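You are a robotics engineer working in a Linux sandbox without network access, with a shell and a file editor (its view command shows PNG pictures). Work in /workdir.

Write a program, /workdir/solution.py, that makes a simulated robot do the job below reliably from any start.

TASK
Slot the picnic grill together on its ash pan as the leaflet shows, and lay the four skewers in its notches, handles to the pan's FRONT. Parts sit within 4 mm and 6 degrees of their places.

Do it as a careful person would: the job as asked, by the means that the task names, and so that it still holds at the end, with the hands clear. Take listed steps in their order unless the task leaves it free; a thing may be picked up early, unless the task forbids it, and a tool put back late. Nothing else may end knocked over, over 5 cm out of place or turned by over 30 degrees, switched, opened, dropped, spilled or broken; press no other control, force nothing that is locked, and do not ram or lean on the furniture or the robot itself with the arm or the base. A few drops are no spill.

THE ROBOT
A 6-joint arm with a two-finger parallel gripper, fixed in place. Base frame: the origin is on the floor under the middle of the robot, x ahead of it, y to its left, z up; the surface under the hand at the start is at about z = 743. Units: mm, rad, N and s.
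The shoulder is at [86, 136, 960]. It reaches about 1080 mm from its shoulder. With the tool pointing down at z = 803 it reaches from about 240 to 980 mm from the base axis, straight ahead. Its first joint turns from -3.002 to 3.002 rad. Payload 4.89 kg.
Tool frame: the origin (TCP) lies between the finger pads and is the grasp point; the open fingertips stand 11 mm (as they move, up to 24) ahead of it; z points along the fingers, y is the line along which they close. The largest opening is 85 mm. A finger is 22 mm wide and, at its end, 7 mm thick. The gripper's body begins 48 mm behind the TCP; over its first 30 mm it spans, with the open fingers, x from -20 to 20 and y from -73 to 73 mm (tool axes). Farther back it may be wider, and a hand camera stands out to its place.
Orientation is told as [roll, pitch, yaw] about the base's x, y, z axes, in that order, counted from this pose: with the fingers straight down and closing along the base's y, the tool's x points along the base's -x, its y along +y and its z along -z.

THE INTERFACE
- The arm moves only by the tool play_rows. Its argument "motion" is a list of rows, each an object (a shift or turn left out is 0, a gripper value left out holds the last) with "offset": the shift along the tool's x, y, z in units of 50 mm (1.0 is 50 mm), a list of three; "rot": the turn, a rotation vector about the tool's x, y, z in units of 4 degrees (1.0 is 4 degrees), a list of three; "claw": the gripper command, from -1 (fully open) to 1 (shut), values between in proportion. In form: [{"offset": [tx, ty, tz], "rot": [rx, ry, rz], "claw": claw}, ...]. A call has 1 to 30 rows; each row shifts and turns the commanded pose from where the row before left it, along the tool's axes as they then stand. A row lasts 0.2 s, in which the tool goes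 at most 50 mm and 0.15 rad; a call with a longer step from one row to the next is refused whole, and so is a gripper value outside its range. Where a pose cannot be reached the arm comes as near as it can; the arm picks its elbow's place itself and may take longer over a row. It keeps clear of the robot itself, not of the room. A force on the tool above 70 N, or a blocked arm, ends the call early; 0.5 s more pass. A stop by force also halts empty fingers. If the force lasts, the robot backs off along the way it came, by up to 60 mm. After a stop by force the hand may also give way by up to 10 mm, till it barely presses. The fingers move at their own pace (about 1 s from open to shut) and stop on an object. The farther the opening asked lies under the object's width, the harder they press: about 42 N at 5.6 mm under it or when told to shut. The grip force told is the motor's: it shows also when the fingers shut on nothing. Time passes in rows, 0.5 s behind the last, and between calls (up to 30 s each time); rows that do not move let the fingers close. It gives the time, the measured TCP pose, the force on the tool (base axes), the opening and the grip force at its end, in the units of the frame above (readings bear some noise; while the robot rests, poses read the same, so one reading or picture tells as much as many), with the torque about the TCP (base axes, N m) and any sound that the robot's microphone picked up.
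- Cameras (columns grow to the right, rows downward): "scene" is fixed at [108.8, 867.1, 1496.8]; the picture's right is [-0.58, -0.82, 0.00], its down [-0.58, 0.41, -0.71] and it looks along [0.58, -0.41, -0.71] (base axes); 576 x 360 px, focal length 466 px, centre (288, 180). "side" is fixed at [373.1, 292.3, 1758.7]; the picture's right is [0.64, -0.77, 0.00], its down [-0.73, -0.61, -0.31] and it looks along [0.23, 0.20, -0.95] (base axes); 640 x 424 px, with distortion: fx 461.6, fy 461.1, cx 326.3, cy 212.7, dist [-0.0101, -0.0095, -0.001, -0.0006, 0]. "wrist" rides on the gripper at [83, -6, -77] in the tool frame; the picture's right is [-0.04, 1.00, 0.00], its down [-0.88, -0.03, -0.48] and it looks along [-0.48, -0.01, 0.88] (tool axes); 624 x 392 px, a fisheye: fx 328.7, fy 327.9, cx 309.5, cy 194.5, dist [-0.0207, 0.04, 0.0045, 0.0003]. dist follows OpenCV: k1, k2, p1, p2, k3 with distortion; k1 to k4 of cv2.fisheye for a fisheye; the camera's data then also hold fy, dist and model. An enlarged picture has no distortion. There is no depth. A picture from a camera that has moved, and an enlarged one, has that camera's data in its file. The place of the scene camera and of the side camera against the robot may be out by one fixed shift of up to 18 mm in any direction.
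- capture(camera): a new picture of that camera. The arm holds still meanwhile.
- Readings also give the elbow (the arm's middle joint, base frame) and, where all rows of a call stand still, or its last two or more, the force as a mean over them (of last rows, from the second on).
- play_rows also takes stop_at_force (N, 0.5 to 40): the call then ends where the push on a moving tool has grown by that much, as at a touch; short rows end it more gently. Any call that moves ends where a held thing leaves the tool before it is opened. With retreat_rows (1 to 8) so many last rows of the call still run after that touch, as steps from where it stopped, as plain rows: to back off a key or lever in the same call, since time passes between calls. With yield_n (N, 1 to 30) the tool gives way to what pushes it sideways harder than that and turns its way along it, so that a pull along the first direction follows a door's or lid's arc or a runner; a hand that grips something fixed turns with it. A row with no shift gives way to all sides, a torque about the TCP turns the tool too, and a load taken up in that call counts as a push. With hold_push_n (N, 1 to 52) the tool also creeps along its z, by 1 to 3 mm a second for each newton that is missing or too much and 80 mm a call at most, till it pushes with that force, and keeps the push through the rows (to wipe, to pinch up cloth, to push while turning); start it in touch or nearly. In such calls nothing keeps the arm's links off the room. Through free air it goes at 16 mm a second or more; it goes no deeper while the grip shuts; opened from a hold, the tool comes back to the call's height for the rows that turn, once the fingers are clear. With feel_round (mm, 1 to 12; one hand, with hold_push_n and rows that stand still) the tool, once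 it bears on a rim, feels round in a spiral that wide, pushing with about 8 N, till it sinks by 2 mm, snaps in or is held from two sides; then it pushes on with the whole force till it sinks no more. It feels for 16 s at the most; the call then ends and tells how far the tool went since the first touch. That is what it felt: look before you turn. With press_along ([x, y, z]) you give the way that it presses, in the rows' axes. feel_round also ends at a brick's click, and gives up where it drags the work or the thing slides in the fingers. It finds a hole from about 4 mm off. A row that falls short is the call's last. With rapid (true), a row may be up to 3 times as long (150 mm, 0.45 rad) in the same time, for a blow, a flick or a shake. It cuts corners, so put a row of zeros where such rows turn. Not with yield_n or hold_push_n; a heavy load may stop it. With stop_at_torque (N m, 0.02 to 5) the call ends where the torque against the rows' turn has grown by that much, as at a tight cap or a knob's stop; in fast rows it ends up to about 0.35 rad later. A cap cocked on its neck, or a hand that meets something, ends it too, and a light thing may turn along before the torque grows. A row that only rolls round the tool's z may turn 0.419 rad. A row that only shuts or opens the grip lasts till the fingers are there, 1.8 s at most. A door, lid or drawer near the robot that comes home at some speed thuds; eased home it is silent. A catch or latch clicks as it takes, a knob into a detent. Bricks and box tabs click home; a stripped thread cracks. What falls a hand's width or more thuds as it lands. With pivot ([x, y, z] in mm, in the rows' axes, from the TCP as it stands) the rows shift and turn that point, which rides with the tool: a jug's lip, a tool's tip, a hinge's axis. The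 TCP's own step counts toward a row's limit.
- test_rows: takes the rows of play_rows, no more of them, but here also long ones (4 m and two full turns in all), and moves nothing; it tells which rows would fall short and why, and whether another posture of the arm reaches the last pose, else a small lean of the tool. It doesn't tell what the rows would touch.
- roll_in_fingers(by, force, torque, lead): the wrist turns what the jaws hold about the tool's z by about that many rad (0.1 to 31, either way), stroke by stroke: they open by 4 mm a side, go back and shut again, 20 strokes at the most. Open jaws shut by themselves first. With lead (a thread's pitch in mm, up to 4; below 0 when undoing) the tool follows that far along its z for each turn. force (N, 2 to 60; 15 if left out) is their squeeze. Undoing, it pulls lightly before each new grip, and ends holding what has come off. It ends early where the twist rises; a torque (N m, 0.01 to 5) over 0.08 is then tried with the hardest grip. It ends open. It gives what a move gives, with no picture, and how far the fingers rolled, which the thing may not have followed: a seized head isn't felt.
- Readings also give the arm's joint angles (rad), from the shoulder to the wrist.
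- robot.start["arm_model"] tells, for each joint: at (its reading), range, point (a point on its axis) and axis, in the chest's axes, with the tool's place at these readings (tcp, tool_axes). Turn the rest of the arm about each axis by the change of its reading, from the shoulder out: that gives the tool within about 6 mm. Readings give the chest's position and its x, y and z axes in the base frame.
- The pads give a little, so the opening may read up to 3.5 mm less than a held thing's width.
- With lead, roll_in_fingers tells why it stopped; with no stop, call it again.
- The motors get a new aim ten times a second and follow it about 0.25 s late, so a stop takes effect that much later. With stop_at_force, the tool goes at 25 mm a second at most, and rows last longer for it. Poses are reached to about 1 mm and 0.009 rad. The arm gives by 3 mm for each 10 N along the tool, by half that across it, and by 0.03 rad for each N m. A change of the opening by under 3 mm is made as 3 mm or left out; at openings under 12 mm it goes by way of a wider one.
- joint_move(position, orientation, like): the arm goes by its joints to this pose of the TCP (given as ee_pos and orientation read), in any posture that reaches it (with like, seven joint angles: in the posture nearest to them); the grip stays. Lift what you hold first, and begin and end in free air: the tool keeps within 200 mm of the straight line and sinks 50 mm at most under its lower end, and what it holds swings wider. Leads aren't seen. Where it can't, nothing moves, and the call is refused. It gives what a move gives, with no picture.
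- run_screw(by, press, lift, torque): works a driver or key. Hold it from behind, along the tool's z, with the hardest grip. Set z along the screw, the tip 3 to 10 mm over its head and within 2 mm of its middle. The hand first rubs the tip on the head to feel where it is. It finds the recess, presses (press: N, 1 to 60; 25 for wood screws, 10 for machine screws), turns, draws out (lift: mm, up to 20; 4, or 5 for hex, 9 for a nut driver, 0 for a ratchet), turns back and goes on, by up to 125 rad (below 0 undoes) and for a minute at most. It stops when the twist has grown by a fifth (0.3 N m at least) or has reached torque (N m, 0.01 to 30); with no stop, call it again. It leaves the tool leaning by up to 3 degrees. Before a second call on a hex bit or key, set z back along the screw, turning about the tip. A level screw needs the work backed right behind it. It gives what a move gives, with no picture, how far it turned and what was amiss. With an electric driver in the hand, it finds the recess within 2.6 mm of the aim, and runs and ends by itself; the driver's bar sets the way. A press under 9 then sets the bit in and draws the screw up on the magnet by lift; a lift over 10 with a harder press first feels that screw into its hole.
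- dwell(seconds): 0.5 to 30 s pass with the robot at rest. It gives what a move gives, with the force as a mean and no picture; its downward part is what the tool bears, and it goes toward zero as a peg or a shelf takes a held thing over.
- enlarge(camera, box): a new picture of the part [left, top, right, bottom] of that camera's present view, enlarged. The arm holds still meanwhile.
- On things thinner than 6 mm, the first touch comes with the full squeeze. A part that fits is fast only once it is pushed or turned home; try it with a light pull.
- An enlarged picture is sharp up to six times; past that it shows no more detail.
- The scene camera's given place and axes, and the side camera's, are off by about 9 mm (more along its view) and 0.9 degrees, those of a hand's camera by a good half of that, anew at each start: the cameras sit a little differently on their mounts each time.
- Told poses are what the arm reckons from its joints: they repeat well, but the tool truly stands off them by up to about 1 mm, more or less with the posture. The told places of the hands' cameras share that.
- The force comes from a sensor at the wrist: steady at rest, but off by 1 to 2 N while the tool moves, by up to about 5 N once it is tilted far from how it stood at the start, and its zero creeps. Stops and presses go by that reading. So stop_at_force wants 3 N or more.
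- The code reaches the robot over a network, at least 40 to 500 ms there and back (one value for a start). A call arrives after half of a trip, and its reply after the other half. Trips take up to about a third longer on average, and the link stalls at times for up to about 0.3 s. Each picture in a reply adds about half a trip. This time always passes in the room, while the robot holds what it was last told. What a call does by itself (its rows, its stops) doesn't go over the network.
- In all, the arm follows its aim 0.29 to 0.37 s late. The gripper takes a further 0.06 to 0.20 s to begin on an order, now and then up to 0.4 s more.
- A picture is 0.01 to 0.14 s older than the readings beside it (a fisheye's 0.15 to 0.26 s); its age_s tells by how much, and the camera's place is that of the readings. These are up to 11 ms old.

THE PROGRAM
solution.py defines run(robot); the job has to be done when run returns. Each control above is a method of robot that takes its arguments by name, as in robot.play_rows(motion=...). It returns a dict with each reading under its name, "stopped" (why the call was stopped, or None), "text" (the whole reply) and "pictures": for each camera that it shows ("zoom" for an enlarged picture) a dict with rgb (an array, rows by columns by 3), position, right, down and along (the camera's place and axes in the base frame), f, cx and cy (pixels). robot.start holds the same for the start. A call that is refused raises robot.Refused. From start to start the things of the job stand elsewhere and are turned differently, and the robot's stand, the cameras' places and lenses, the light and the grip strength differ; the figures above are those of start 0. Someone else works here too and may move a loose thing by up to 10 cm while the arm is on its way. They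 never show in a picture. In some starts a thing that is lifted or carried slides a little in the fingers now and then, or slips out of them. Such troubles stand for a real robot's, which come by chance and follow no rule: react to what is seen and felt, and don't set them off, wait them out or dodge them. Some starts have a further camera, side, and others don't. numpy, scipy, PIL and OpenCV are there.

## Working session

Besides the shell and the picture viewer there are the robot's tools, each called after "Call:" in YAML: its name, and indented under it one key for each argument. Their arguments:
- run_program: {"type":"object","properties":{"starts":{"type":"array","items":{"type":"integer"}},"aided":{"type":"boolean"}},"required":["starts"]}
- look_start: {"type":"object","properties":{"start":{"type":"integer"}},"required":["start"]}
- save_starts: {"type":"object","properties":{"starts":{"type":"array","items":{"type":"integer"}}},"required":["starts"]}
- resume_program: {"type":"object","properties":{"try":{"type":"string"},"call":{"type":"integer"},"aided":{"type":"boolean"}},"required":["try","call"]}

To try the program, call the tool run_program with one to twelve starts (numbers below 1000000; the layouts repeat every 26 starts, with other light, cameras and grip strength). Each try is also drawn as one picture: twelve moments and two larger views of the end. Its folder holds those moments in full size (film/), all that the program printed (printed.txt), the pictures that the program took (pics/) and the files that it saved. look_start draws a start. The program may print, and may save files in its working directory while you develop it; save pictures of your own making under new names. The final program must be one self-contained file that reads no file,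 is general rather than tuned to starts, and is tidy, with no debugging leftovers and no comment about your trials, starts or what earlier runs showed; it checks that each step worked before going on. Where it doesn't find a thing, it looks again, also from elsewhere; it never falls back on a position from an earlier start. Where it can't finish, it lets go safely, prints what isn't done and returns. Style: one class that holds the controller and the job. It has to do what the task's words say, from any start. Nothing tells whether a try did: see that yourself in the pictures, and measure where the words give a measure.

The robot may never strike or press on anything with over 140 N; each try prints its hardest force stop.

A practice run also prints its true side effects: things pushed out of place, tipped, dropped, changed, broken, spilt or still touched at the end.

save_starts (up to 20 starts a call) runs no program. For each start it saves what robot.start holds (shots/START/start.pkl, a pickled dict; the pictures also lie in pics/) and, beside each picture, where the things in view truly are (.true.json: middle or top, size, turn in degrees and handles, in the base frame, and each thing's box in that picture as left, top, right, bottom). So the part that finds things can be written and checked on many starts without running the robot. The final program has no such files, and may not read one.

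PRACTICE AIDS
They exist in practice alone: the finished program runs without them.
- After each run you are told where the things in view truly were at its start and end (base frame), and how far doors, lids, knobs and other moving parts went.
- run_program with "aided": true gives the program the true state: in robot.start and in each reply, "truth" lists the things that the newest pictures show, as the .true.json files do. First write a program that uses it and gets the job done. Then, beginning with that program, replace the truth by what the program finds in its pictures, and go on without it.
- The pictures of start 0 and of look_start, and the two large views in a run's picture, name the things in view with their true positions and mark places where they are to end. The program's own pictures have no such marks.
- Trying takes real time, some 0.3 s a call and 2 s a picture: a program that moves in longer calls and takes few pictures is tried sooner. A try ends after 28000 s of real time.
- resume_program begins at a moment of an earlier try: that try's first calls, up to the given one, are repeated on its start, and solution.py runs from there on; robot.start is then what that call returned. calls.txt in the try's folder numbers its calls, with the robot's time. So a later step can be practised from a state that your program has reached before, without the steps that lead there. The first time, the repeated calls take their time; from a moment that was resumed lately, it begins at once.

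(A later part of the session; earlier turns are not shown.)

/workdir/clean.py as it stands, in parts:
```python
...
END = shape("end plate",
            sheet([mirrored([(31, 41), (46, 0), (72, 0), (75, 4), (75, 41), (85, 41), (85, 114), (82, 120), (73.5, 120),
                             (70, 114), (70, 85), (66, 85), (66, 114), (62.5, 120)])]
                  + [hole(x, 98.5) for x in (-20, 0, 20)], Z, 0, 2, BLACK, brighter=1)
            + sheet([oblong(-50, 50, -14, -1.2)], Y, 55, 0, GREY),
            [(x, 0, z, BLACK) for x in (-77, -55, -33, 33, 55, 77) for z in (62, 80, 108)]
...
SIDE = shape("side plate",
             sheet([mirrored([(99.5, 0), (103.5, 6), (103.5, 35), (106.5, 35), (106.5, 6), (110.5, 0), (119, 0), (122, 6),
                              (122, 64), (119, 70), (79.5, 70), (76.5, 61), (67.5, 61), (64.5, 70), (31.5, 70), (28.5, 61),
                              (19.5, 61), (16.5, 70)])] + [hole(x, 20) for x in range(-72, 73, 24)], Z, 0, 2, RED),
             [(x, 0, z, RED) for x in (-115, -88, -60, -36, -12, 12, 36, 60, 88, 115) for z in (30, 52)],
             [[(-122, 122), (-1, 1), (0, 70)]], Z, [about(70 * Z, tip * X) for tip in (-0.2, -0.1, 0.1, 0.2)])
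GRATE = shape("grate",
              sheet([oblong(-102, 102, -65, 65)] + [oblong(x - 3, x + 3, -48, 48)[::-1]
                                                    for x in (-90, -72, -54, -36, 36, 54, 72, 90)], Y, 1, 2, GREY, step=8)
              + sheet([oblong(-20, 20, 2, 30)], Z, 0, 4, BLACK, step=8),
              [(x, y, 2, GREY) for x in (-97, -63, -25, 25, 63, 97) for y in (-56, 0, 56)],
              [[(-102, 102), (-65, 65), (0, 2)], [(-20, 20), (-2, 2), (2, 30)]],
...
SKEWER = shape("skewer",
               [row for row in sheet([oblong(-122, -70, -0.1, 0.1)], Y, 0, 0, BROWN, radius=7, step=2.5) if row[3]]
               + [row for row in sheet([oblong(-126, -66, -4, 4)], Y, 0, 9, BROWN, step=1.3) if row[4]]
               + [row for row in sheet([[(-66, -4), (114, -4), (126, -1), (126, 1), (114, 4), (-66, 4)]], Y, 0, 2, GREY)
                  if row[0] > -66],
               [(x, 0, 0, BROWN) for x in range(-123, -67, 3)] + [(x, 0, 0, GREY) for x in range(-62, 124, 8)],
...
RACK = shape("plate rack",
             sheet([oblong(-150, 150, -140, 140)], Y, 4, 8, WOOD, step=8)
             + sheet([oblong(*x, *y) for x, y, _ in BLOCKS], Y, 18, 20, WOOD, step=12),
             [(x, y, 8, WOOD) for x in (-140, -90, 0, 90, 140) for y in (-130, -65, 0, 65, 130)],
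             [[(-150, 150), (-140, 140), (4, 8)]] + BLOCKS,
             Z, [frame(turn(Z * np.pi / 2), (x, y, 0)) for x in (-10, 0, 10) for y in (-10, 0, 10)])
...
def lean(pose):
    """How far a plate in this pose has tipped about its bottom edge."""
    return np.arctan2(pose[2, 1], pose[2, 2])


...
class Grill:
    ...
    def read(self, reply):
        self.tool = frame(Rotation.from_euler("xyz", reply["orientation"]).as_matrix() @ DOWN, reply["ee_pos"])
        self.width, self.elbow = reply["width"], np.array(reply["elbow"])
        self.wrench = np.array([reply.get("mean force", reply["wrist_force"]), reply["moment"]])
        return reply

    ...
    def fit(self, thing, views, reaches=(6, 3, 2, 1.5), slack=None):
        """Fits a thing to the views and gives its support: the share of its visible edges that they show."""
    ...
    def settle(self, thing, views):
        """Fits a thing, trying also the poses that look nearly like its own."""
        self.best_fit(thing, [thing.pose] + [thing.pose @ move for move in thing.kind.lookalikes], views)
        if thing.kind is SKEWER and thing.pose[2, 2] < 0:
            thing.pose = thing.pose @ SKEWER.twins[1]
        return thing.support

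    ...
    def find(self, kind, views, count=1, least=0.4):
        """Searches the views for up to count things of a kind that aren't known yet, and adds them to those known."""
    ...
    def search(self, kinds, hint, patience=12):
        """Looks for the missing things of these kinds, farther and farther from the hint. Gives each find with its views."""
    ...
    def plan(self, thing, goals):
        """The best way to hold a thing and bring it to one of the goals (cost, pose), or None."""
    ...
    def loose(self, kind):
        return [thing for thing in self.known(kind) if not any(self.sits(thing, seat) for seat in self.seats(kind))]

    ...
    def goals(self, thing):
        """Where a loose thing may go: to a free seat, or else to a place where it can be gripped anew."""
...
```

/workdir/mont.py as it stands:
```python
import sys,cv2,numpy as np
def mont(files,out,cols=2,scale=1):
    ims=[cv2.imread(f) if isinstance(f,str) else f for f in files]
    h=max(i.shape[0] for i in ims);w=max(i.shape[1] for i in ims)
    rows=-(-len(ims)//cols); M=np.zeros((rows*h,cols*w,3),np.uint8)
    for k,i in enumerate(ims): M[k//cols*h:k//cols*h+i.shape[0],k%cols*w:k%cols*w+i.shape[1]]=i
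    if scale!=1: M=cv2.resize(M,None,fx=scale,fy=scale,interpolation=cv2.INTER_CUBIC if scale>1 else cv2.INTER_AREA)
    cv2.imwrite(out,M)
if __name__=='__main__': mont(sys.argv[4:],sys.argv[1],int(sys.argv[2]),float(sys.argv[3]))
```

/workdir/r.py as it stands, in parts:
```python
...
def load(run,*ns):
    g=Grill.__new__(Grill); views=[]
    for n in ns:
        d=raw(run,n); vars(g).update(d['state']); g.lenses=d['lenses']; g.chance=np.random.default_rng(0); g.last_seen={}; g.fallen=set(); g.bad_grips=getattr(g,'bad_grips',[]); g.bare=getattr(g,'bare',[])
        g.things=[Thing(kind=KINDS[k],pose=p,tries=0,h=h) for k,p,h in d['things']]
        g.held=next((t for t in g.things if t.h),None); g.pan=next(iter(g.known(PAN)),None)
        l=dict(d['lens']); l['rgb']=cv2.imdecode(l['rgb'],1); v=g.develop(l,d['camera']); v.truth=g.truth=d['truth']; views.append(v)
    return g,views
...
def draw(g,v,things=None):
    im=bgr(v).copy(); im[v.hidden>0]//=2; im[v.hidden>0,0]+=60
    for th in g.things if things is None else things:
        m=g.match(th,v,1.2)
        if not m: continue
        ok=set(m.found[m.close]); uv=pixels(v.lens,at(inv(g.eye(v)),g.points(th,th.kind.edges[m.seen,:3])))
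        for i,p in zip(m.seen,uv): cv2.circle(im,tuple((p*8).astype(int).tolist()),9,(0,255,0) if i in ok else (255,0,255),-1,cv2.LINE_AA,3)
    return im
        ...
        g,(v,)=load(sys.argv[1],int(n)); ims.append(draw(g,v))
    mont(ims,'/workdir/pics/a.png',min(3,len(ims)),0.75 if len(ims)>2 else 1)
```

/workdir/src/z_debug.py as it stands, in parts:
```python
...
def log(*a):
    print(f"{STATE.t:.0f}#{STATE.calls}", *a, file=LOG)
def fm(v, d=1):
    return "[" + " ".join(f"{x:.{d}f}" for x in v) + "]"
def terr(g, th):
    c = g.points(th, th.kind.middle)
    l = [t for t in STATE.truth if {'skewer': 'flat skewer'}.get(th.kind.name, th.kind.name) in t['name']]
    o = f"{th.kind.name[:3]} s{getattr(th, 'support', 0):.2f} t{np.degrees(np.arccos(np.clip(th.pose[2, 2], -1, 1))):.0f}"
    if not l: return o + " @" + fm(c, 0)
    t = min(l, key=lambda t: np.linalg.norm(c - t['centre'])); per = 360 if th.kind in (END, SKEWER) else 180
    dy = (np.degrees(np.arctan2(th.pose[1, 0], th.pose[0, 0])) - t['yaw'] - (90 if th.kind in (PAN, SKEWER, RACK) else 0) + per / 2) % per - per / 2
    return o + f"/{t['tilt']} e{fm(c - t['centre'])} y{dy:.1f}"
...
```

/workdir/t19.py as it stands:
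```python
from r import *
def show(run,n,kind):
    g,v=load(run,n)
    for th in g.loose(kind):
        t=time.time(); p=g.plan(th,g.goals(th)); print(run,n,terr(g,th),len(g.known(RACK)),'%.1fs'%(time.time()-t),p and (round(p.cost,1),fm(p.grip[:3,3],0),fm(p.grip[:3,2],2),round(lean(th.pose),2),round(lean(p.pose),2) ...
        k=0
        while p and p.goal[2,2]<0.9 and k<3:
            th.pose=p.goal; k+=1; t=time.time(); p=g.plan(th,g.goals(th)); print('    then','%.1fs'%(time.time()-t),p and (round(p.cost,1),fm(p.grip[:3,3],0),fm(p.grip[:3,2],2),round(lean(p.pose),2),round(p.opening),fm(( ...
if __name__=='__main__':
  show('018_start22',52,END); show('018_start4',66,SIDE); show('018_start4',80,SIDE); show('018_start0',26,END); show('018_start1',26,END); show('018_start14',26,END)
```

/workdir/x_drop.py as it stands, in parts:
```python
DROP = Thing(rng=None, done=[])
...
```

Call:
run_program:
  starts: [1,14,2,3,7,12,18,21]
  aided: true

```text
start 1: the program ran to its end; ended at 1304 s after 512 calls; force stops 0; side effects: none; picture: runs/019_start1/film.png
truly, at the start (base frame, mm): steel ash pan middle [639.0, 414.0, 755.0], turned -84.0 degrees; black end plate middle [584.0, 855.0, 805.0], turned -1.0 degrees; red side plate middle [587.0, 736.0, 780.0], turned 19.0 degrees; black end plate middle [583.0, 791.0, 805.0], turned -1.0 degrees; red side plate middle [581.0, 666.0, 780.0], turned 179.0 degrees; fire grate middle [641.0, 51.0, 761.0], turned -178.0 degrees; flat skewer middle [635.0, 231.0, 762.0], turned -88.0 degrees; flat skewer middle [645.0, 199.0, 762.0], turned -88.0 degrees; flat skewer middle [637.0, 165.0, 762.0], turned -88.0 degrees; flat skewer middle [649.0, 138.0, 762.0], turned -89.0 degrees
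truly, at the end (base frame, mm): steel ash pan middle [639.0, 412.0, 755.0], turned -85.0 degrees; black end plate middle [631.0, 508.0, 800.0], turned 5.0 degrees; red side plate middle [706.0, 418.0, 825.0], turned 95.0 degrees; black end plate middle [647.0, 316.0, 800.0], turned -175.0 degrees; red side plate middle [600.0, 587.0, 738.0], turned -178.0 degrees; fire grate middle [641.0, 51.0, 761.0], turned -178.0 degrees; flat skewer middle [635.0, 231.0, 762.0], turned -88.0 degrees; flat skewer middle [645.0, 199.0, 762.0], turned -88.0 degrees; flat skewer middle [637.0, 165.0, 762.0], turned -88.0 degrees; flat skewer middle [649.0, 138.0, 762.0], turned -89.0 degrees; picnic grill leaflet middle [976.0, 489.0, 870.0], turned -96.0 degrees; plate rack middle [578.0, 766.0, 753.0], turned -89.0 degrees; skewer board middle [639.0, 118.0, 749.0], turned -88.0 degrees
Not done: side plate, grate, skewer; short.

start 14: the program ran to its end; ended at 1210 s after 442 calls; force stops 0; side effects: none; picture: runs/019_start14/film.png
truly, at the start (base frame, mm): steel ash pan middle [696.0, 329.0, 760.0], turned -82.0 degrees; black end plate middle [741.0, 752.0, 812.0], turned -14.0 degrees; red side plate middle [710.0, 624.0, 786.0], turned 166.0 degrees; black end plate middle [725.0, 687.0, 812.0], turned -14.0 degrees; red side plate middle [694.0, 559.0, 786.0], turned 166.0 degrees; fire grate middle [696.0, -40.0, 765.0], turned -180.0 degrees; flat skewer middle [695.0, 142.0, 764.0], turned -90.0 degrees; flat skewer middle [695.0, 110.0, 764.0], turned -90.0 degrees; flat skewer middle [708.0, 80.0, 764.0], turned -88.0 degrees; flat skewer middle [710.0, 44.0, 764.0], turned -91.0 degrees; skewer board middle [696.0, 28.0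, 752.0], turned -90.0 degrees
truly, at the end (base frame, mm): steel ash pan middle [694.0, 321.0, 760.0], turned -82.0 degrees; black end plate middle [681.0, 421.0, 807.0], turned 8.0 degrees; red side plate middle [703.0, 615.0, 777.0], turned 167.0 degrees; black end plate middle [722.0, 691.0, 769.0], turned -12.0 degrees; red side plate middle [697.0, 575.0, 786.0], turned 168.0 degrees; fire grate middle [696.0, -40.0, 765.0], turned -180.0 degrees; flat skewer middle [695.0, 142.0, 764.0], turned -90.0 degrees; flat skewer middle [695.0, 110.0, 764.0], turned -90.0 degrees; flat skewer middle [708.0, 80.0, 764.0], turned -88.0 degrees; flat skewer middle [710.0, 44.0, 764.0], turned -91.0 degrees; picnic grill leaflet middle [1034.0, 363.0, 874.0], turned -102.0 degrees; plate rack middle [719.0, 675.0, 758.0], turned -102.0 degrees; skewer board middle [696.0, 28.0, 752.0], turned -90.0 degrees
Not done: end plate, side plate, grate, skewer; 1 end plate(s) couldn't be seated.

start 2: the program ran to its end; ended at 683 s after 287 calls; force stops 0; side effects: none; picture: runs/019_start2/film.png
truly, at the start (base frame, mm): steel ash pan middle [553.0, 339.0, 761.0], turned -84.0 degrees; black end plate middle [514.0, 738.0, 813.0], turned 4.0 degrees; red side plate middle [523.0, 609.0, 788.0], turned -176.0 degrees; black end plate middle [519.0, 672.0, 813.0], turned 4.0 degrees; red side plate middle [528.0, 543.0, 788.0], turned -176.0 degrees; fire grate middle [537.0, -42.0, 767.0], turned 174.0 degrees; flat skewer middle [557.0, 141.0, 767.0], turned -96.0 degrees; flat skewer middle [553.0, 108.0, 767.0], turned -96.0 degrees; flat skewer middle [550.0, 75.0, 767.0], turned -96.0 degrees; flat skewer middle [546.0, 42.0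, 767.0], turned -96.0 degrees; plate rack middle [521.0, 645.0, 760.0], turned -86.0 degrees
truly, at the end (base frame, mm): steel ash pan middle [554.0, 340.0, 761.0], turned -83.0 degrees; black end plate middle [566.0, 240.0, 808.0], turned -173.0 degrees; red side plate middle [485.0, 331.0, 834.0], turned 97.0 degrees; black end plate middle [542.0, 439.0, 808.0], turned 7.0 degrees; red side plate middle [622.0, 347.0, 834.0], turned 97.0 degrees; fire grate middle [537.0, -42.0, 767.0], turned 174.0 degrees; flat skewer middle [557.0, 141.0, 767.0], turned -96.0 degrees; flat skewer middle [553.0, 108.0, 767.0], turned -96.0 degrees; flat skewer middle [550.0, 75.0, 767.0], turned -96.0 degrees; flat skewer middle [546.0, 42.0, 767.0], turned -96.0 degrees; plate rack middle [521.0, 645.0, 760.0], turned -86.0 degrees; picnic grill leaflet middle [889.0, 321.0, 876.0], turned -78.0 degrees; skewer board middle [544.0, 26.0, 755.0], turned -96.0 degrees
Not done: grate, skewer; short.

start 3: the program ran to its end; ended at 794 s after 295 calls; force stops 0; side effects: none; picture: runs/019_start3/film.png
truly, at the start (base frame, mm): steel ash pan middle [673.0, 334.0, 755.0], turned -87.0 degrees; black end plate middle [651.0, 707.0, 803.0], turned -1.0 degrees; red side plate middle [650.0, 587.0, 779.0], turned -1.0 degrees; black end plate middle [651.0, 646.0, 803.0], turned -1.0 degrees; red side plate middle [650.0, 506.0, 779.0], turned 5.0 degrees; fire grate middle [685.0, -64.0, 761.0], turned -177.0 degrees; flat skewer middle [651.0, 173.0, 742.0], turned 91.0 degrees; flat skewer middle [670.0, 93.0, 762.0], turned -90.0 degrees; flat skewer middle [695.0, 62.0, 762.0], turned -85.0 degrees; flat skewer middle [693.0, 25.0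, 762.0], turned -87.0 degrees; skewer board middle [693.0, 9.0, 749.0], turned -87.0 degrees
truly, at the end (base frame, mm): steel ash pan middle [673.0, 335.0, 755.0], turned -87.0 degrees; black end plate middle [669.0, 428.0, 798.0], turned 3.0 degrees; red side plate middle [608.0, 332.0, 822.0], turned 92.0 degrees; black end plate middle [677.0, 241.0, 798.0], turned -177.0 degrees; red side plate middle [737.0, 337.0, 822.0], turned -88.0 degrees; fire grate middle [685.0, -64.0, 761.0], turned -177.0 degrees; flat skewer middle [651.0, 173.0, 742.0], turned 91.0 degrees; flat skewer middle [670.0, 93.0, 762.0], turned -90.0 degrees; flat skewer middle [695.0, 62.0, 762.0], turned -85.0 degrees; flat skewer middle [693.0, 25.0, 762.0], turned -87.0 degrees; plate rack middle [651.0, 619.0, 753.0], turned -91.0 degrees; picnic grill leaflet middle [1005.0, 364.0, 870.0], turned -99.0 degrees
Not done: grate, skewer; short.

start 7: the program ran to its end; ended at 1111 s after 463 calls; force stops 0; side effects: none; picture: runs/019_start7/film.png
truly, at the start (base frame, mm): steel ash pan middle [682.0, 290.0, 756.0], turned -85.0 degrees; black end plate middle [585.0, 689.0, 808.0], turned 13.0 degrees; red side plate middle [615.0, 561.0, 782.0], turned 13.0 degrees; black end plate middle [601.0, 624.0, 808.0], turned 13.0 degrees; red side plate middle [631.0, 497.0, 782.0], turned 13.0 degrees; fire grate middle [686.0, -99.0, 762.0], turned -175.0 degrees; flat skewer middle [677.0, 130.0, 760.0], turned -101.0 degrees; flat skewer middle [686.0, 68.0, 762.0], turned -82.0 degrees; flat skewer middle [691.0, 32.0, 762.0], turned -82.0 degrees; flat skewer middle [696.0, -4.0, 762.0], turned -82.0 degrees; skewer board middle [698.0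, -21.0, 749.0], turned -82.0 degrees
truly, at the end (base frame, mm): steel ash pan middle [684.0, 294.0, 756.0], turned -87.0 degrees; black end plate middle [689.0, 194.0, 803.0], turned -177.0 degrees; red side plate middle [609.0, 354.0, 751.0], turned -23.0 degrees; black end plate middle [678.0, 396.0, 803.0], turned 3.0 degrees; red side plate middle [753.0, 299.0, 829.0], turned 93.0 degrees; fire grate middle [686.0, -99.0, 762.0], turned -175.0 degrees; flat skewer middle [677.0, 133.0, 760.0], turned -103.0 degrees; flat skewer middle [686.0, 68.0, 762.0], turned -82.0 degrees; flat skewer middle [691.0, 32.0, 762.0], turned -82.0 degrees; flat skewer middle [696.0, -4.0, 762.0], turned -82.0 degrees; picnic grill leaflet middle [996.0, 306.0, 870.0], turned -67.0 degrees; plate rack middle [607.0, 598.0, 754.0], turned -77.0 degrees
Not done: side plate, grate, skewer; short.

start 12: the program ran to its end; ended at 1067 s after 439 calls; force stops 0; side effects: none; picture: runs/019_start12/film.png
truly, at the start (base frame, mm): steel ash pan middle [621.0, 311.0, 764.0], turned -83.0 degrees; black end plate middle [628.0, 730.0, 817.0], turned 178.0 degrees; red side plate middle [639.0, 583.0, 791.0], turned 160.0 degrees; black end plate middle [609.0, 673.0, 817.0], turned -162.0 degrees; red side plate middle [621.0, 523.0, 791.0], turned 178.0 degrees; fire grate middle [656.0, -95.0, 770.0], turned -168.0 degrees; flat skewer middle [615.0, 102.0, 770.0], turned -78.0 degrees; flat skewer middle [623.0, 66.0, 770.0], turned -78.0 degrees; flat skewer middle [626.0, 33.0, 770.0], turned -81.0 degrees; flat skewer middle [637.0, -5.0, 770.0], turned -78.0 degrees; skewer board middle [641.0, -22.0, 757.0], turned -78.0 degrees
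truly, at the end (base frame, mm): steel ash pan middle [622.0, 311.0, 764.0], turned -83.0 degrees; black end plate middle [609.0, 413.0, 812.0], turned 7.0 degrees; red side plate middle [635.0, 576.0, 789.0], turned 159.0 degrees; black end plate middle [609.0, 719.0, 774.0], turned -148.0 degrees; red side plate middle [620.0, 522.0, 791.0], turned 178.0 degrees; fire grate middle [656.0, -95.0, 770.0], turned -168.0 degrees; flat skewer middle [615.0, 102.0, 770.0], turned -78.0 degrees; flat skewer middle [623.0, 66.0, 770.0], turned -78.0 degrees; flat skewer middle [626.0, 33.0, 770.0], turned -81.0 degrees; flat skewer middle [637.0, -5.0, 770.0], turned -78.0 degrees; plate rack middle [624.0, 627.0, 763.0], turned -92.0 degrees; picnic grill leaflet middle [991.0, 324.0, 878.0], turned -92.0 degrees
Not done: end plate, side plate, grate, skewer; 1 end plate(s) couldn't be seated.

start 18: the program ran to its end; ended at 1328 s after 505 calls; force stops 0; side effects: none; picture: runs/019_start18/film.png
truly, at the start (base frame, mm): steel ash pan middle [536.0, 358.0, 759.0], turned -82.0 degrees; black end plate middle [559.0, 780.0, 811.0], turned 7.0 degrees; red side plate middle [574.0, 650.0, 786.0], turned -173.0 degrees; black end plate middle [566.0, 714.0, 811.0], turned 7.0 degrees; red side plate middle [582.0, 584.0, 786.0], turned -173.0 degrees; fire grate middle [568.0, -7.0, 764.0], turned 179.0 degrees; flat skewer middle [577.0, 196.0, 763.0], turned -104.0 degrees; flat skewer middle [572.0, 148.0, 763.0], turned -91.0 degrees; flat skewer middle [577.0, 112.0, 763.0], turned -91.0 degrees; flat skewer middle [570.0, 80.0, 763.0], turned -91.0 degrees; plate rack middle [570.0, 686.0, 758.0], turned -83.0 degrees
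truly, at the end (base frame, mm): steel ash pan middle [536.0, 357.0, 759.0], turned -82.0 degrees; black end plate middle [522.0, 456.0, 806.0], turned 8.0 degrees; red side plate middle [593.0, 660.0, 786.0], turned -172.0 degrees; black end plate middle [571.0, 763.0, 772.0], turned -82.0 degrees; red side plate middle [601.0, 594.0, 786.0], turned -172.0 degrees; fire grate middle [568.0, -7.0, 764.0], turned 179.0 degrees; flat skewer middle [577.0, 196.0, 763.0], turned -104.0 degrees; flat skewer middle [572.0, 148.0, 763.0], turned -91.0 degrees; flat skewer middle [577.0, 112.0, 763.0], turned -91.0 degrees; flat skewer middle [570.0, 80.0, 763.0], turned -91.0 degrees; picnic grill leaflet middle [889.0, 424.0, 873.0], turned -97.0 degrees; plate rack middle [589.0, 696.0, 758.0], turned -82.0 degrees; skewer board middle [570.0, 64.0, 751.0], turned -91.0 degrees
Not done: end plate, side plate, grate, skewer; 1 end plate(s) couldn't be seated.

start 21: the program ran to its end; ended at 1004 s after 375 calls; force stops 0; side effects: none; picture: runs/019_start21/film.png
truly, at the start (base frame, mm): steel ash pan middle [746.0, 179.0, 752.0], turned -93.0 degrees; black end plate middle [791.0, 573.0, 804.0], turned -1.0 degrees; red side plate middle [799.0, 447.0, 779.0], turned 15.0 degrees; black end plate middle [801.0, 508.0, 803.0], turned -178.0 degrees; red side plate middle [772.0, 395.0, 779.0], turned 179.0 degrees; fire grate middle [712.0, -210.0, 758.0], turned 178.0 degrees; flat skewer middle [725.0, 0.0, 757.0], turned -91.0 degrees; flat skewer middle [717.0, -31.0, 757.0], turned -87.0 degrees; flat skewer middle [703.0, -80.0, 757.0], turned -93.0 degrees; flat skewer middle [723.0, -109.0, 757.0], turned -91.0 degrees
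truly, at the end (base frame, mm): steel ash pan middle [746.0, 179.0, 752.0], turned -93.0 degrees; black end plate middle [751.0, 278.0, 799.0], turned -3.0 degrees; red side plate middle [815.0, 175.0, 824.0], turned 87.0 degrees; black end plate middle [741.0, 80.0, 799.0], turned 177.0 degrees; red side plate middle [774.0, 331.0, 747.0], turned 177.0 degrees; fire grate middle [712.0, -210.0, 758.0], turned 178.0 degrees; flat skewer middle [725.0, 0.0, 757.0], turned -91.0 degrees; flat skewer middle [717.0, -31.0, 757.0], turned -87.0 degrees; flat skewer middle [703.0, -80.0, 757.0], turned -93.0 degrees; flat skewer middle [723.0, -109.0, 757.0], turned -91.0 degrees; plate rack middle [790.0, 480.0, 751.0], turned -91.0 degrees; picnic grill leaflet middle [1108.0, 174.0, 867.0], turned -115.0 degrees
truly, parts that move: brown carton back bottom flap turns from 90 (shut) to 0 (open) degrees: 0 at the start, 0 to 0 on the way, 0 at the end; brown carton right bottom flap turns from 90 (shut) to 0 (open) degrees: -0 at the start, -0 to -0 on the way, -0 at the end
Not done: side plate, grate, skewer; short.
```

```bash
cd /workdir && cat > sd.py <<'E'
# drop summary
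import sys,glob,re
for d in sorted(glob.glob(f'runs/{sys.argv[1]}_*'),key=lambda d:int(d.split('start')[1])):
    if len(sys.argv)>3 and d.split('start')[1] not in sys.argv[3:]: continue
    L=open(d+'/log.txt').read().split('\n'); print('==',d[5:],L[-2]); on=False; n=0; last=''; v=''
    for l in L:
        m=re.search(r' (v\d+) ',l); v=m.group(1) if m else v
        on|='DROP' in l or 'left the' in l or 'draw_rack' in l
        if on and re.search(r'!!|STOP|take|put |lift|DROP|Error|draw_rack|dbgerr|plan NONE|find v\d+ [a-z ]+$',l):
            if 'plan NONE' in l and not re.search(r'e\[-?\d\.\d -?\d\.\d',l): continue
            k=re.sub(r'[-\d.]+','',l)
            if k==last and 'take' not in l: continue
            last=k; n+=1
            l=re.sub(r' F\[.*| plate|; the commanded.*|cost | g\d+\.\d| spare \d+','',l)
            if n<=int(sys.argv[2]): print(' ',l.split('#')[1][:140],v)
E
python3 sd.py 019 14
```

```text
== 019_start1 1303#512 END cpu 200 mem 386
  66 draw_rack None  v24
  81 take end True 3.9 G[-20 0 111] z[0.66 0.00 -0.75] lean 0.03 to 0.04 goal 0.00 open 22 off[0.4 1.5 1.4] w2.1 v28
  91 DROP end [562.3 840.6 938.5] v28
  92 put False left[-47.1 325.4 87.7] v28
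  124 take end False 6.8 G[0 0 125] z[0.66 0.00 -0.75] lean 0.03 to 0.04 goal 0.00 open 22 off[-0.2 1.9 -56.4] w22.5 v38
  149 take end False 7.6 G[-20 0 125] z[0.66 0.00 -0.75] lean 0.03 to 0.04 goal 0.00 open 22 off[-0.6 1.5 -56.9] w22.5 v45
  174 take end False 8.1 G[20 0 125] z[0.78 0.00 -0.62] lean 0.03 to 0.04 goal 0.00 open 22 off[0.1 -3.7 -56.0] w22.1 v52
  199 take end False 8.6 G[-10 0 125] z[0.18 0.00 -0.98] lean 0.03 to 0.09 goal 0.00 open 22 off[2.4 4.6 -57.5] w22.1 v59
  223 take end False 8.4 G[10 0 125] z[0.18 0.00 -0.98] lean 0.03 to 0.09 goal 0.00 open 22 off[1.4 -0.1 -56.1] w21.6 v66
  247 take end False 8.7 G[-30 0 125] z[0.66 0.00 -0.75] lean 0.03 to 0.05 goal 0.00 open 22 off[-1.0 2.6 -56.4] w22.5 v73
  270 take end True 5.6 G[0 0 125] z[0.00 0.00 -1.00] lean 0.60 to 0.30 goal 0.00 open 22 off[0.1 0.2 -1.5] w2.7 v80
  280 !! ['heard: thud', 'stopped in row 5: the held thing left the tool v80
  280 travel STOP [0 -1 10] v80
  280 put False left[3.0 -33.6 157.9] v81
== 019_start2 683#287 END cpu 68 mem 386
  61 DROP end [551.6 428.0 1003.7] v22
  62 !! ['heard: thud'] [551.6, 428.0, 1003.7] v22
  62 put False left[10.4 -16.3 162.0] v22
  93 take end True 0.1 G[0 0 94] z[0.00 0.00 -1.00] lean 0.02 to 0.00 goal -0.00 open 22 off[-0.0 0.5 0.3] w2.0 v32
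  109 put True left[0.6 0.5 1.1] v34
  133 take end True 11.0 G[12 3 81] z[0.00 -1.00 0.00] lean 1.73 to 1.73 goal 1.32 open 85 off[1.3 0.8 -0.7] w81.3 v41
  142 put True left[0.0 0.5 2.4] v41
  168 take end True 3.6 G[0 0 123] z[0.18 0.00 -0.98] lean 1.31 to 0.80 goal 0.00 open 27 off[-1.0 -0.4 0.7] w2.4 v48
  180 put True left[-0.1 -0.0 0.2] v50
  198 take side True 0.1 G[0 0 43] z[0.00 0.00 -1.00] lean 0.00 to -0.00 goal -0.00 open 22 off[0.2 -0.2 -0.2] w2.0 v54
  209 put True left[0.2 0.3 1.5] v56
  228 take side True 0.1 G[0 0 43] z[0.00 0.00 -1.00] lean 0.00 to -0.00 goal -0.00 open 22 off[-0.1 -0.3 0.2] w2.0 v60
  234 DROP side [508.2 595.6 916.4] v60
  235 !! ['heard: thud'] [508.2, 595.5, 916.4] v60
== 019_start3 793#295 END cpu 88 mem 386
  66 DROP end [650.2 720.6 939.4] v22
  67 put False left[-17.7 287.0 103.7] v22
  69 !! ['out of reach, approached as far as the arm can: row 4 (row 4: joint 3 at its end (1 is at the shoulder); short'] [644.4, 718.4, 966. v22
  93 take end True 1.0 G[0 0 94] z[0.51 0.00 -0.86] lean 0.07 to 0.05 goal -0.00 open 22 off[0.1 -0.4 0.3] w1.9 v29
  108 put True left[0.0 0.7 0.6] v31
  129 take end True 0.2 G[0 0 86] z[0.18 0.00 -0.98] lean 0.03 to -0.00 goal 0.00 open 22 off[-0.2 0.3 -0.7] w1.9 v35
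  141 put True left[0.6 0.6 0.5] v37
  160 take side True 0.2 G[0 0 38] z[0.00 0.00 -1.00] lean 0.00 to 0.00 goal -0.00 open 22 off[-0.3 -0.1 -0.4] w1.9 v41
  166 DROP side [641.7 573.1 899.1] v41
  167 put False left[-94.5 236.1 72.1] v41
  197 take side True 1.7 G[0 0 38] z[0.35 0.00 -0.94] lean 0.00 to 0.04 goal -0.00 open 22 off[-0.3 -1.9 -0.3] w1.9 v51
  211 put True left[-0.2 -0.1 0.4] v53
  236 take side True 10.6 G[-6 3 34] z[0.00 -0.95 -0.31] lean 1.57 to 1.57 goal 1.02 open 74 off[-0.5 -0.8 -1.4] w63.2 v60
  245 put True left[-0.0 0.0 8.6] v60
== 019_start7 1111#463 END cpu 194 mem 387
  61 DROP end [580.4 705.3 943.8] v22
  62 put False left[-92.2 307.9 107.5] v22
  93 take end True 0.2 G[0 0 95] z[0.18 0.00 -0.98] lean 0.06 to -0.00 goal 0.00 open 22 off[-1.4 -2.0 -0.9] w2.1 v32
  109 put True left[0.6 0.4 -1.9] v34
  133 find v44 end   v44
  186 find v70 rack   v70
  216 take end True 10.8 G[0 7 82] z[0.00 -1.00 0.04] lean 1.77 to 1.77 goal 1.32 open 85 off[-0.0 0.1 0.0] w81.9 v82
  225 put True left[-0.4 -0.2 2.8] v82
  250 take end True 2.8 G[0 0 124] z[0.18 0.00 -0.98] lean 1.31 to 1.00 goal -0.00 open 22 off[-1.2 0.8 -1.5] w2.1 v89
  262 put True left[0.2 0.0 -0.6] v91
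  280 take side True 0.2 G[0 0 44] z[0.00 0.00 -1.00] lean 0.00 to 0.00 goal 0.00 open 22 off[0.6 0.4 -0.2] w2.1 v95
  298 put True left[0.4 0.1 0.7] v97
  317 take side True 0.2 G[0 0 44] z[0.00 0.00 -1.00] lean 0.00 to -0.00 goal 0.00 open 22 off[1.6 -0.3 -0.6] w2.1 v101
  327 DROP side [613.3 364.0 946.2] v101
== 019_start12 1067#439 END cpu 189 mem 387
  95 DROP end [611.4 655.2 968.9] v28
  96 put False left[-25.2 453.5 122.6] v28
  129 take end False 7.1 G[0 0 132] z[-0.51 0.00 -0.86] lean 1.56 to 0.80 goal 0.00 open 30 off[-0.3 1.1 -55.2] w30.0 v38
  191 find v68 end   v68
== 019_start14 1210#442 END cpu 177 mem 386
  70 draw_rack None cpu9 v27
  91 take end True 1.2 G[0 0 95] z[0.35 0.00 -0.94] lean 0.03 to 0.04 goal 0.03 open 22 off[-1.8 -0.7 -0.9] w2.0 v33
  102 draw_rack None cpu9 v36
  118 take end True 3.4 G[-20 0 110] z[0.66 0.00 -0.75] lean 0.03 to 0.05 goal -0.00 open 22 off[0.4 1.3 0.2] w2.0 v40
  130 put True left[0.8 1.0 -0.7] v42
  149 take end True 0.6 G[0 0 95] z[0.35 0.00 -0.94] lean 0.03 to 0.05 goal 0.00 open 22 off[0.3 -1.0 -0.6] w2.0 v46
  155 DROP end [713.4 663.2 965.5] v46
  156 !! ['heard: thud'] [713.4, 663.2, 965.4] v46
  156 put False left[5.1 449.0 124.7] v46
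  186 take end True 18.9 G[12 -7 79] z[0.00 -0.88 -0.47] lean 1.17 to 1.17 goal 1.32 open 84 off[-1.3 0.6 -6.9] w72.8 v56
  192 travel STOP [-1 2 7] v56
  204 put False left[0.4 0.3 88.0] v56
  207 travel STOP [-1 -1 22] v56
  208 feel STOP [-1 -2 57] v56
== 019_start18 1328#505 END cpu 145 mem 386
  100 DROP end [551.1 557.6 1001.4] v28
  101 !! ['heard: thud'] [551.2, 557.6, 1001.9] v28
  101 put False left[-0.4 305.9 163.2] v28
  130 find v41 end   v41
  166 take end False 26.7 G[-63 0 -1] z[0.35 0.00 0.94] lean 1.56 to 2.34 goal -2.15 open 37 off[-0.5 0.8 -54.8] w36.8 v54
  215 take end True 22.9 G[-63 0 20] z[0.35 0.00 0.94] lean 1.79 to 2.14 goal -2.15 open 30 off[-0.5 -0.5 1.9] w1.9 v74
  225 put True left[-0.9 -0.9 -1.8] v74
  250 take end True 19.1 G[0 -30 55] z[-0.56 0.83 -0.00] lean -1.82 to -1.82 goal -2.15 open 24 off[-0.2 0.2 0.0] w3.1 v81
  259 put True left[-0.5 -0.3 1.2] v81
  284 take end True 19.4 G[0 -30 55] z[-0.56 0.83 -0.00] lean -1.81 to -1.81 goal -2.15 open 24 off[0.1 -0.5 0.4] w3.1 v88
  293 put True left[0.3 0.6 -0.0] v88
  318 take end True 19.6 G[0 -30 55] z[-0.56 0.83 -0.00] lean -1.82 to -1.82 goal -2.15 open 24 off[-1.7 -0.7 -1.0] w3.1 v95
  327 put True left[-0.7 -0.3 -0.1] v95
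  352 take end True 19.7 G[0 -30 55] z[-0.56 0.83 -0.00] lean -1.81 to -1.81 goal -2.15 open 24 off[-0.5 -0.5 0.3] w3.1 v102
== 019_start21 1003#375 END cpu 174 mem 385
  61 DROP end [749.4 287.5 991.7] v22
  62 !! ['heard: thud, thud'] [749.4, 287.6, 991.7] v22
  62 put False left[-1.3 3.8 161.1] v22
  93 take end True 0.7 G[0 0 92] z[-0.18 0.00 -0.98] lean 0.04 to -0.00 goal -0.00 open 22 off[1.8 -0.2 1.7] w2.2 v32
  110 put True left[-0.2 -0.0 -0.7] v34
  134 take end True 11.1 G[3 11 80] z[-0.24 -0.97 -0.02] lean 1.63 to 1.63 goal 1.32 open 85 off[-0.3 -0.7 0.3] w80.3 v41
  143 put True left[-0.1 -1.0 2.5] v41
  168 take end True 2.8 G[0 0 121] z[0.00 0.00 -1.00] lean 1.32 to 1.00 goal 0.00 open 22 off[-0.2 -0.0 1.7] w2.2 v48
  180 put True left[0.5 0.1 -0.5] v50
  199 take side True 0.8 G[10 0 50] z[0.00 0.00 -1.00] lean -0.00 to 0.00 goal -0.00 open 22 off[-0.5 0.4 0.1] w2.2 v54
  210 put True left[0.4 -0.0 -0.1] v56
  229 take side True 0.2 G[0 0 42] z[0.00 0.00 -1.00] lean 0.00 to -0.00 goal -0.00 open 22 off[-0.4 0.1 -0.1] w2.2 v60
  235 DROP side [770.7 383.4 864.2] v60
  236 put False left[92.8 200.8 33.8] v60
```

```bash
cd /workdir && for s in 1 7 21; do echo "== $s"; sed -n '/DROP side/,$p' runs/019_start$s/log.txt | grep -v "strain\|ash\|seat\[\|rack" | cut -c1-165 | head -11; done; echo == 12; sed -n '/DROP end/,$p' runs/019_start12/log.txt | grep -v "strain\|ash\|seat\[\|rack\|sid" | cut -c1-165 | head -10; grep "v3[1-8] " runs/019_start1/log.txt | grep " end " | cut -c1-120
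cat > v.py <<'E'
from r import *
ims=[]
for a in sys.argv[2:]:
    s,n=a.split(':'); run=f'{sys.argv[1]}_start{s}'
    if int(n)<0: n=len(glob.glob(f'runs/{run}/v*.pkl'))+1+int(n)
    g,(v,)=load(run,int(n)); im=draw(g,v,[t for t in g.things if t.kind in (END,SIDE,SKEWER,GRATE)]); cv2.putText(im,f'{s}:{n}',(8,30),0,1,(0,255,255),2); ims.append(im)
mont(ims,'/workdir/pics/a.png',min(3,len(ims)),0.7 if len(ims)>2 else 1)
E
python3 v.py 019 1:38 1:-3 7:-3 12:38 14:56 21:-3
```

```text
== 1
1091#433 DROP side plate [571.7 648.9 914.5]
1092#434 put False left[-133.5 228.9 75.7] F[-0.5 0.8 -0.3] held False 
1115#447 find v120 side plate sid s0.91 t98/98 e[-0.1 0.8 -0.9] y0.0 
1132#453 confirm v123 True sid s0.83 t46/46 e[-0.2 0.1 -1.3] y-0.4  
1132#453 confirm v123 True sid s0.86 t98/98 e[-0.4 1.0 -1.1] y-0.0  
1132#453 plan NONE sid s0.83 t58/46 e[-12.8 120.6 -6.8] y-28.8 
1132#453 plan NONE sid s0.86 t58/46 e[-12.8 120.6 -6.8] y-28.8 
1152#457 confirm v125 True sid s0.91 t46/46 e[-0.3 -0.2 -0.5] y-0.3  
1152#457 plan NONE sid s0.91 t58/46 e[-12.8 120.6 -6.8] y-28.8 
1176#465 take side plate True cost 1.0 G[-10 0 49] z[0.18 0.00 -0.98] lean 0.81 to 0.60 goal -0.00 open 23 spare 131 off[-1.1 -0.3 0.2] w2.1 g22.7 F[0.1 -1.4 1.1] 
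1198#474 check_grip v127 sid s0.81 t29/29 e[0.4 0.7 -0.2] y-0.4 G[-9.3 0.0 48.6] z[0.18 0.00 -0.98] 
== 7
755#327 DROP side plate [613.3 364.0 946.2]
756#328 put False left[1.3 79.7 109.8] F[0.6 0.8 0.4] held False 
778#341 find v106 side plate sid s0.88 t92/92 e[-1.3 0.6 0.3] y-0.3 
829#355 feel STOP [6 -6 14] F[0.0 2.6 2.8] M[-0.32, -0.02, 0.09] 
831#356 take side plate False cost 24.8 G[-0 10 33] z[0.46 -0.85 0.24] lean 1.60 to 1.60 goal 2.15 open 80 spare 242 off[0.3 -0.2 -70.9] w79.3 g0.0 F[-0.4 2.0 0.7] 
894#379 !! ['stopped in row 1: the held thing left the tool; the commanded pose is now the measured one'] [574.6, 320.4, 776.3]
899#381 take side plate False cost 25.7 G[20 9 33] z[0.46 -0.83 0.31] lean 1.60 to 1.60 goal 2.15 open 78 spare 270 off[4.7 0.8 -64.6] w78.5 g0.1 F[-0.2 1.9 0.3] 
922#393 find v123 side plate sid s0.84 t92/92 e[-1.5 0.5 -0.7] y-0.1 
938#399 plan NONE sid s0.84 t92/92 e[-1.5 0.5 -0.7] y-0.1 
953#403 confirm v128 True sid s0.91 t92/92 e[-1.3 0.5 0.1] y-0.1  
953#403 plan NONE sid s0.91 t92/92 e[-1.3 0.5 0.1] y-0.1 
== 21
594#235 DROP side plate [770.7 383.4 864.2]
596#236 put False left[92.8 200.8 33.8] F[-0.6 -0.7 -1.0] held False 
622#249 find v65 side plate sid s0.81 t85/86 e[0.8 -0.5 -0.5] y-0.5 
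642#255 plan NONE sid s0.81 t85/86 e[0.8 -0.5 -0.5] y-0.5 
655#259 confirm v70 True sid s0.83 t86/86 e[0.9 -0.2 0.4] y-0.5  
655#259 plan NONE sid s0.83 t86/86 e[0.9 -0.2 0.4] y-0.5 
679#269 confirm v75 True sid s0.39 t85/86 e[0.4 -0.6 0.2] y-1.1  
679#269 plan NONE sid s0.39 t85/86 e[0.4 -0.6 0.2] y-1.1 
692#273 confirm v77 True sid s0.84 t86/86 e[0.7 -0.6 -0.0] y-0.5  
692#273 plan NONE sid s0.84 t86/86 e[0.7 -0.6 -0.0] y-0.5 
718#283 confirm v82 True sid s0.80 t85/86 e[0.6 -0.2 -0.3] y-0.5  
== 12
210#95 DROP end plate [611.4 655.2 968.9]
212#96 put False left[-25.2 453.5 122.6] F[0.3 -0.0 0.4] held False 
236#109 find v33 end plate end s0.55 t90/90 e[0.5 -1.0 -0.6] y0.2 
264#119 confirm v38 True end s0.63 t89/90 e[0.7 -1.4 -0.3] y0.3  
292#129 take end plate False cost 7.1 G[0 0 132] z[-0.51 0.00 -0.86] lean 1.56 to 0.80 goal 0.00 open 30 spare 41 off[-0.3 1.1 -55.2] w30.0 g0.1 F[0.0 -0.9 0.8] 
315#141 confirm v43 False end s0.00 t89/90 e[-6.3 10.6 -0.3] y1.3  
315#141 find v43 end plate end s0.44 t90/0 e[21.8 28.3 -36.0] y-90.1 
333#145 confirm v45 False end s0.05 t90/0 e[21.8 28.3 -36.0] y-90.1  
347#151 find v48 end plate end s0.51 t49/0 e[48.0 -235.2 -38.7] y-175.4 
382#165 confirm v55 False end s0.09 t49/0 e[48.0 -235.2 -38.7] y-175.4  
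228#105 find v33 end plate end s0.52 t35/35 e[-0.1 0.8 -1.0] y-0.6 
247#111 confirm v36 True end s0.39 t2/2 e[0.3 -0.2 -0.3] y-0.6  
247#111 confirm v36 True end s0.73 t35/35 e[-0.0 -0.0 0.8] y-0.5  
263#115 confirm v38 True end s0.72 t2/2 e[-0.2 0.0 -0.2] y-0.4  
```

View /workdir/pics/a.png

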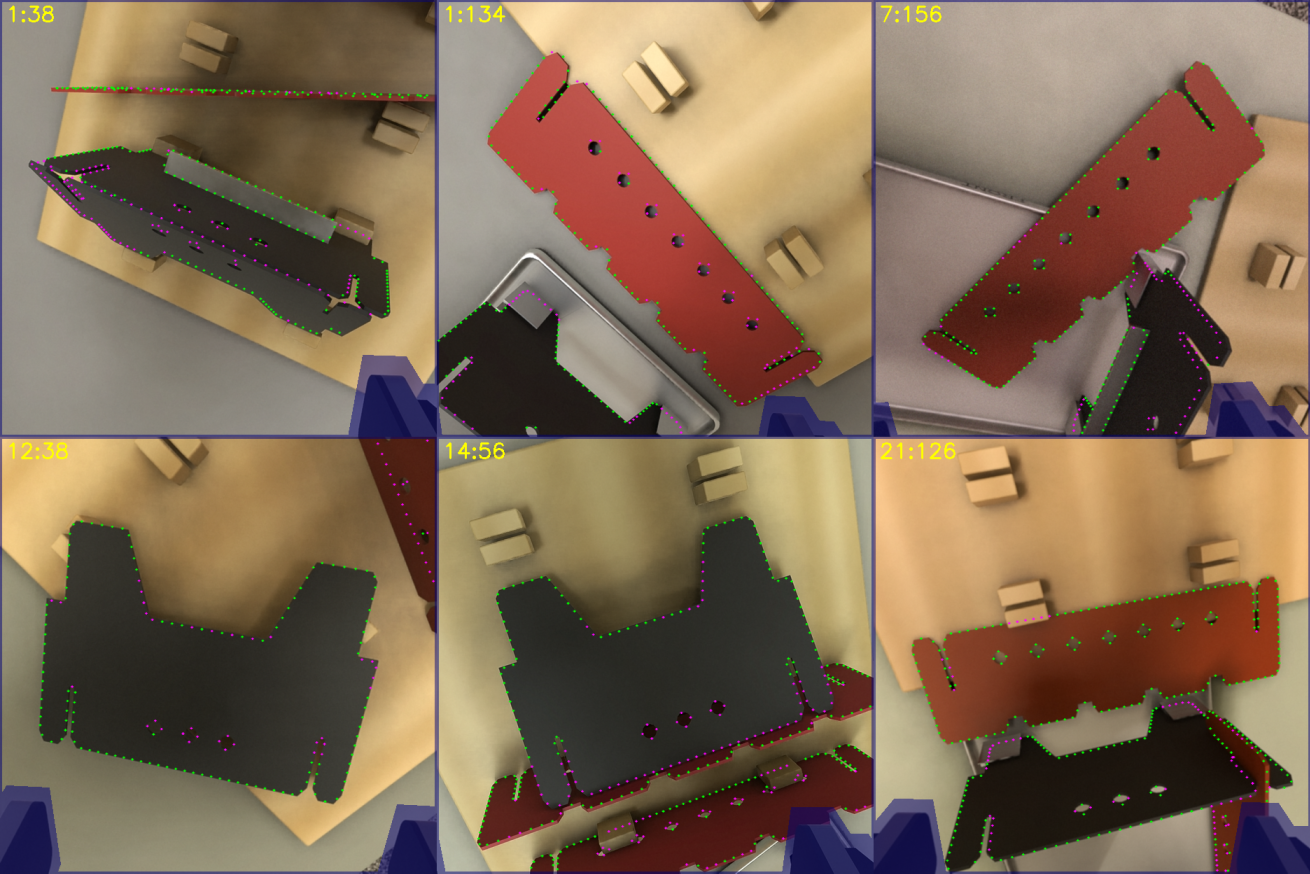

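```bash
cd /workdir && cat > t20.py <<'E'
from t19 import *
g,v=load('019_start18',81); th=g.loose(END)[0]; G=g.goals(th); print([(round(float(c),1),round(float(lean(p)),2),fm(p[:3,3],0)) for c,p in G]); print([terr(g,t) for t in g.things if t.kind in(RACK,SIDE)])
p=g.plan(th,[(0,p) for c,p in G if abs(lean(p))<1.5 and c>1]); print(p and (p.cost,fm(p.grip[:3,2],2)))
print([l[:120] for l in open('runs/019_start18/log.txt') if 'rack' in l or ' take' in l][:5])
g,v=load('019_start12',41,42,43); th=g.loose(END)[0]; b=th.pose
for reaches in ((12,8,5),(20,12,8,5)):
    th.pose=b; g.fit(th,v,reaches); print(terr(g,th)); g.settle(th,v); print(terr(g,th),th.evidence)
g.things.remove(th); g.fallen={END}
for i in range(2):
  r=g.find(END,v,1,0.42); print([(terr(g,t),t.evidence) for t in r]); ims=[draw(g,x,r) for x in v]; g.things=[t for t in g.things if t not in r]
mont(ims,'pics/a.png',3,0.75)
E
python3 t20.py
```

```text
[(0.0, -0.0, '[551 251 745]'), (7.6, -1.32, '[613 770 749]'), (7.9, 1.32, '[613 770 749]'), (8.1, -1.17, '[613 770 749]'), (8.4, 1.17, '[613 770 749]'), (16.3, -2.15, '[512 753 817]')]
['sid s0.00 t2/2 e[-17.9 -2.9 -1.2] y0.4', 'sid s0.00 t2/2 e[0.6 0.2 -0.8] y0.4', 'pla s0.00 t0/0 e[2.2 2.2 -2.1] y0.3']
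None
['127#56 take end plate True cost 0.5 G[0 0 95] z[0.35 0.00 -0.94] lean 0.03 to 0.00 goal 0.00 open 22 spare 38 off[1.6 0.', '214#93 take end plate True cost 0.2 G[0 0 95] z[0.18 0.00 -0.98] lean 0.03 to -0.00 goal -0.00 open 22 spare 65 off[-1.7', '280#120 find v36 plate rack pla s0.40 t0/0 e[1.6 1.1 -2.0] y-0.5 \n', '364#152 find v52 plate rack pla s0.38 t0/0 e[1.6 1.5 -1.9] y-0.4 \n', '404#166 take end plate False cost 26.7 G[-63 0 -1] z[0.35 0.00 0.94] lean 1.56 to 2.34 goal -2.15 open 37 spare 170 off[']
end s0.00 t89/90 e[-6.3 10.6 -0.3] y1.3
end s0.00 t89/90 e[-6.3 10.6 -0.3] y1.3 0.0
end s0.00 t89/90 e[-6.3 10.6 -0.3] y1.3
end s0.00 t89/90 e[-6.3 10.6 -0.3] y1.3 0.0
[]
[('end s0.45 t84/0 e[-14.8 60.7 -32.9] y70.3', np.float64(8.2))]
```

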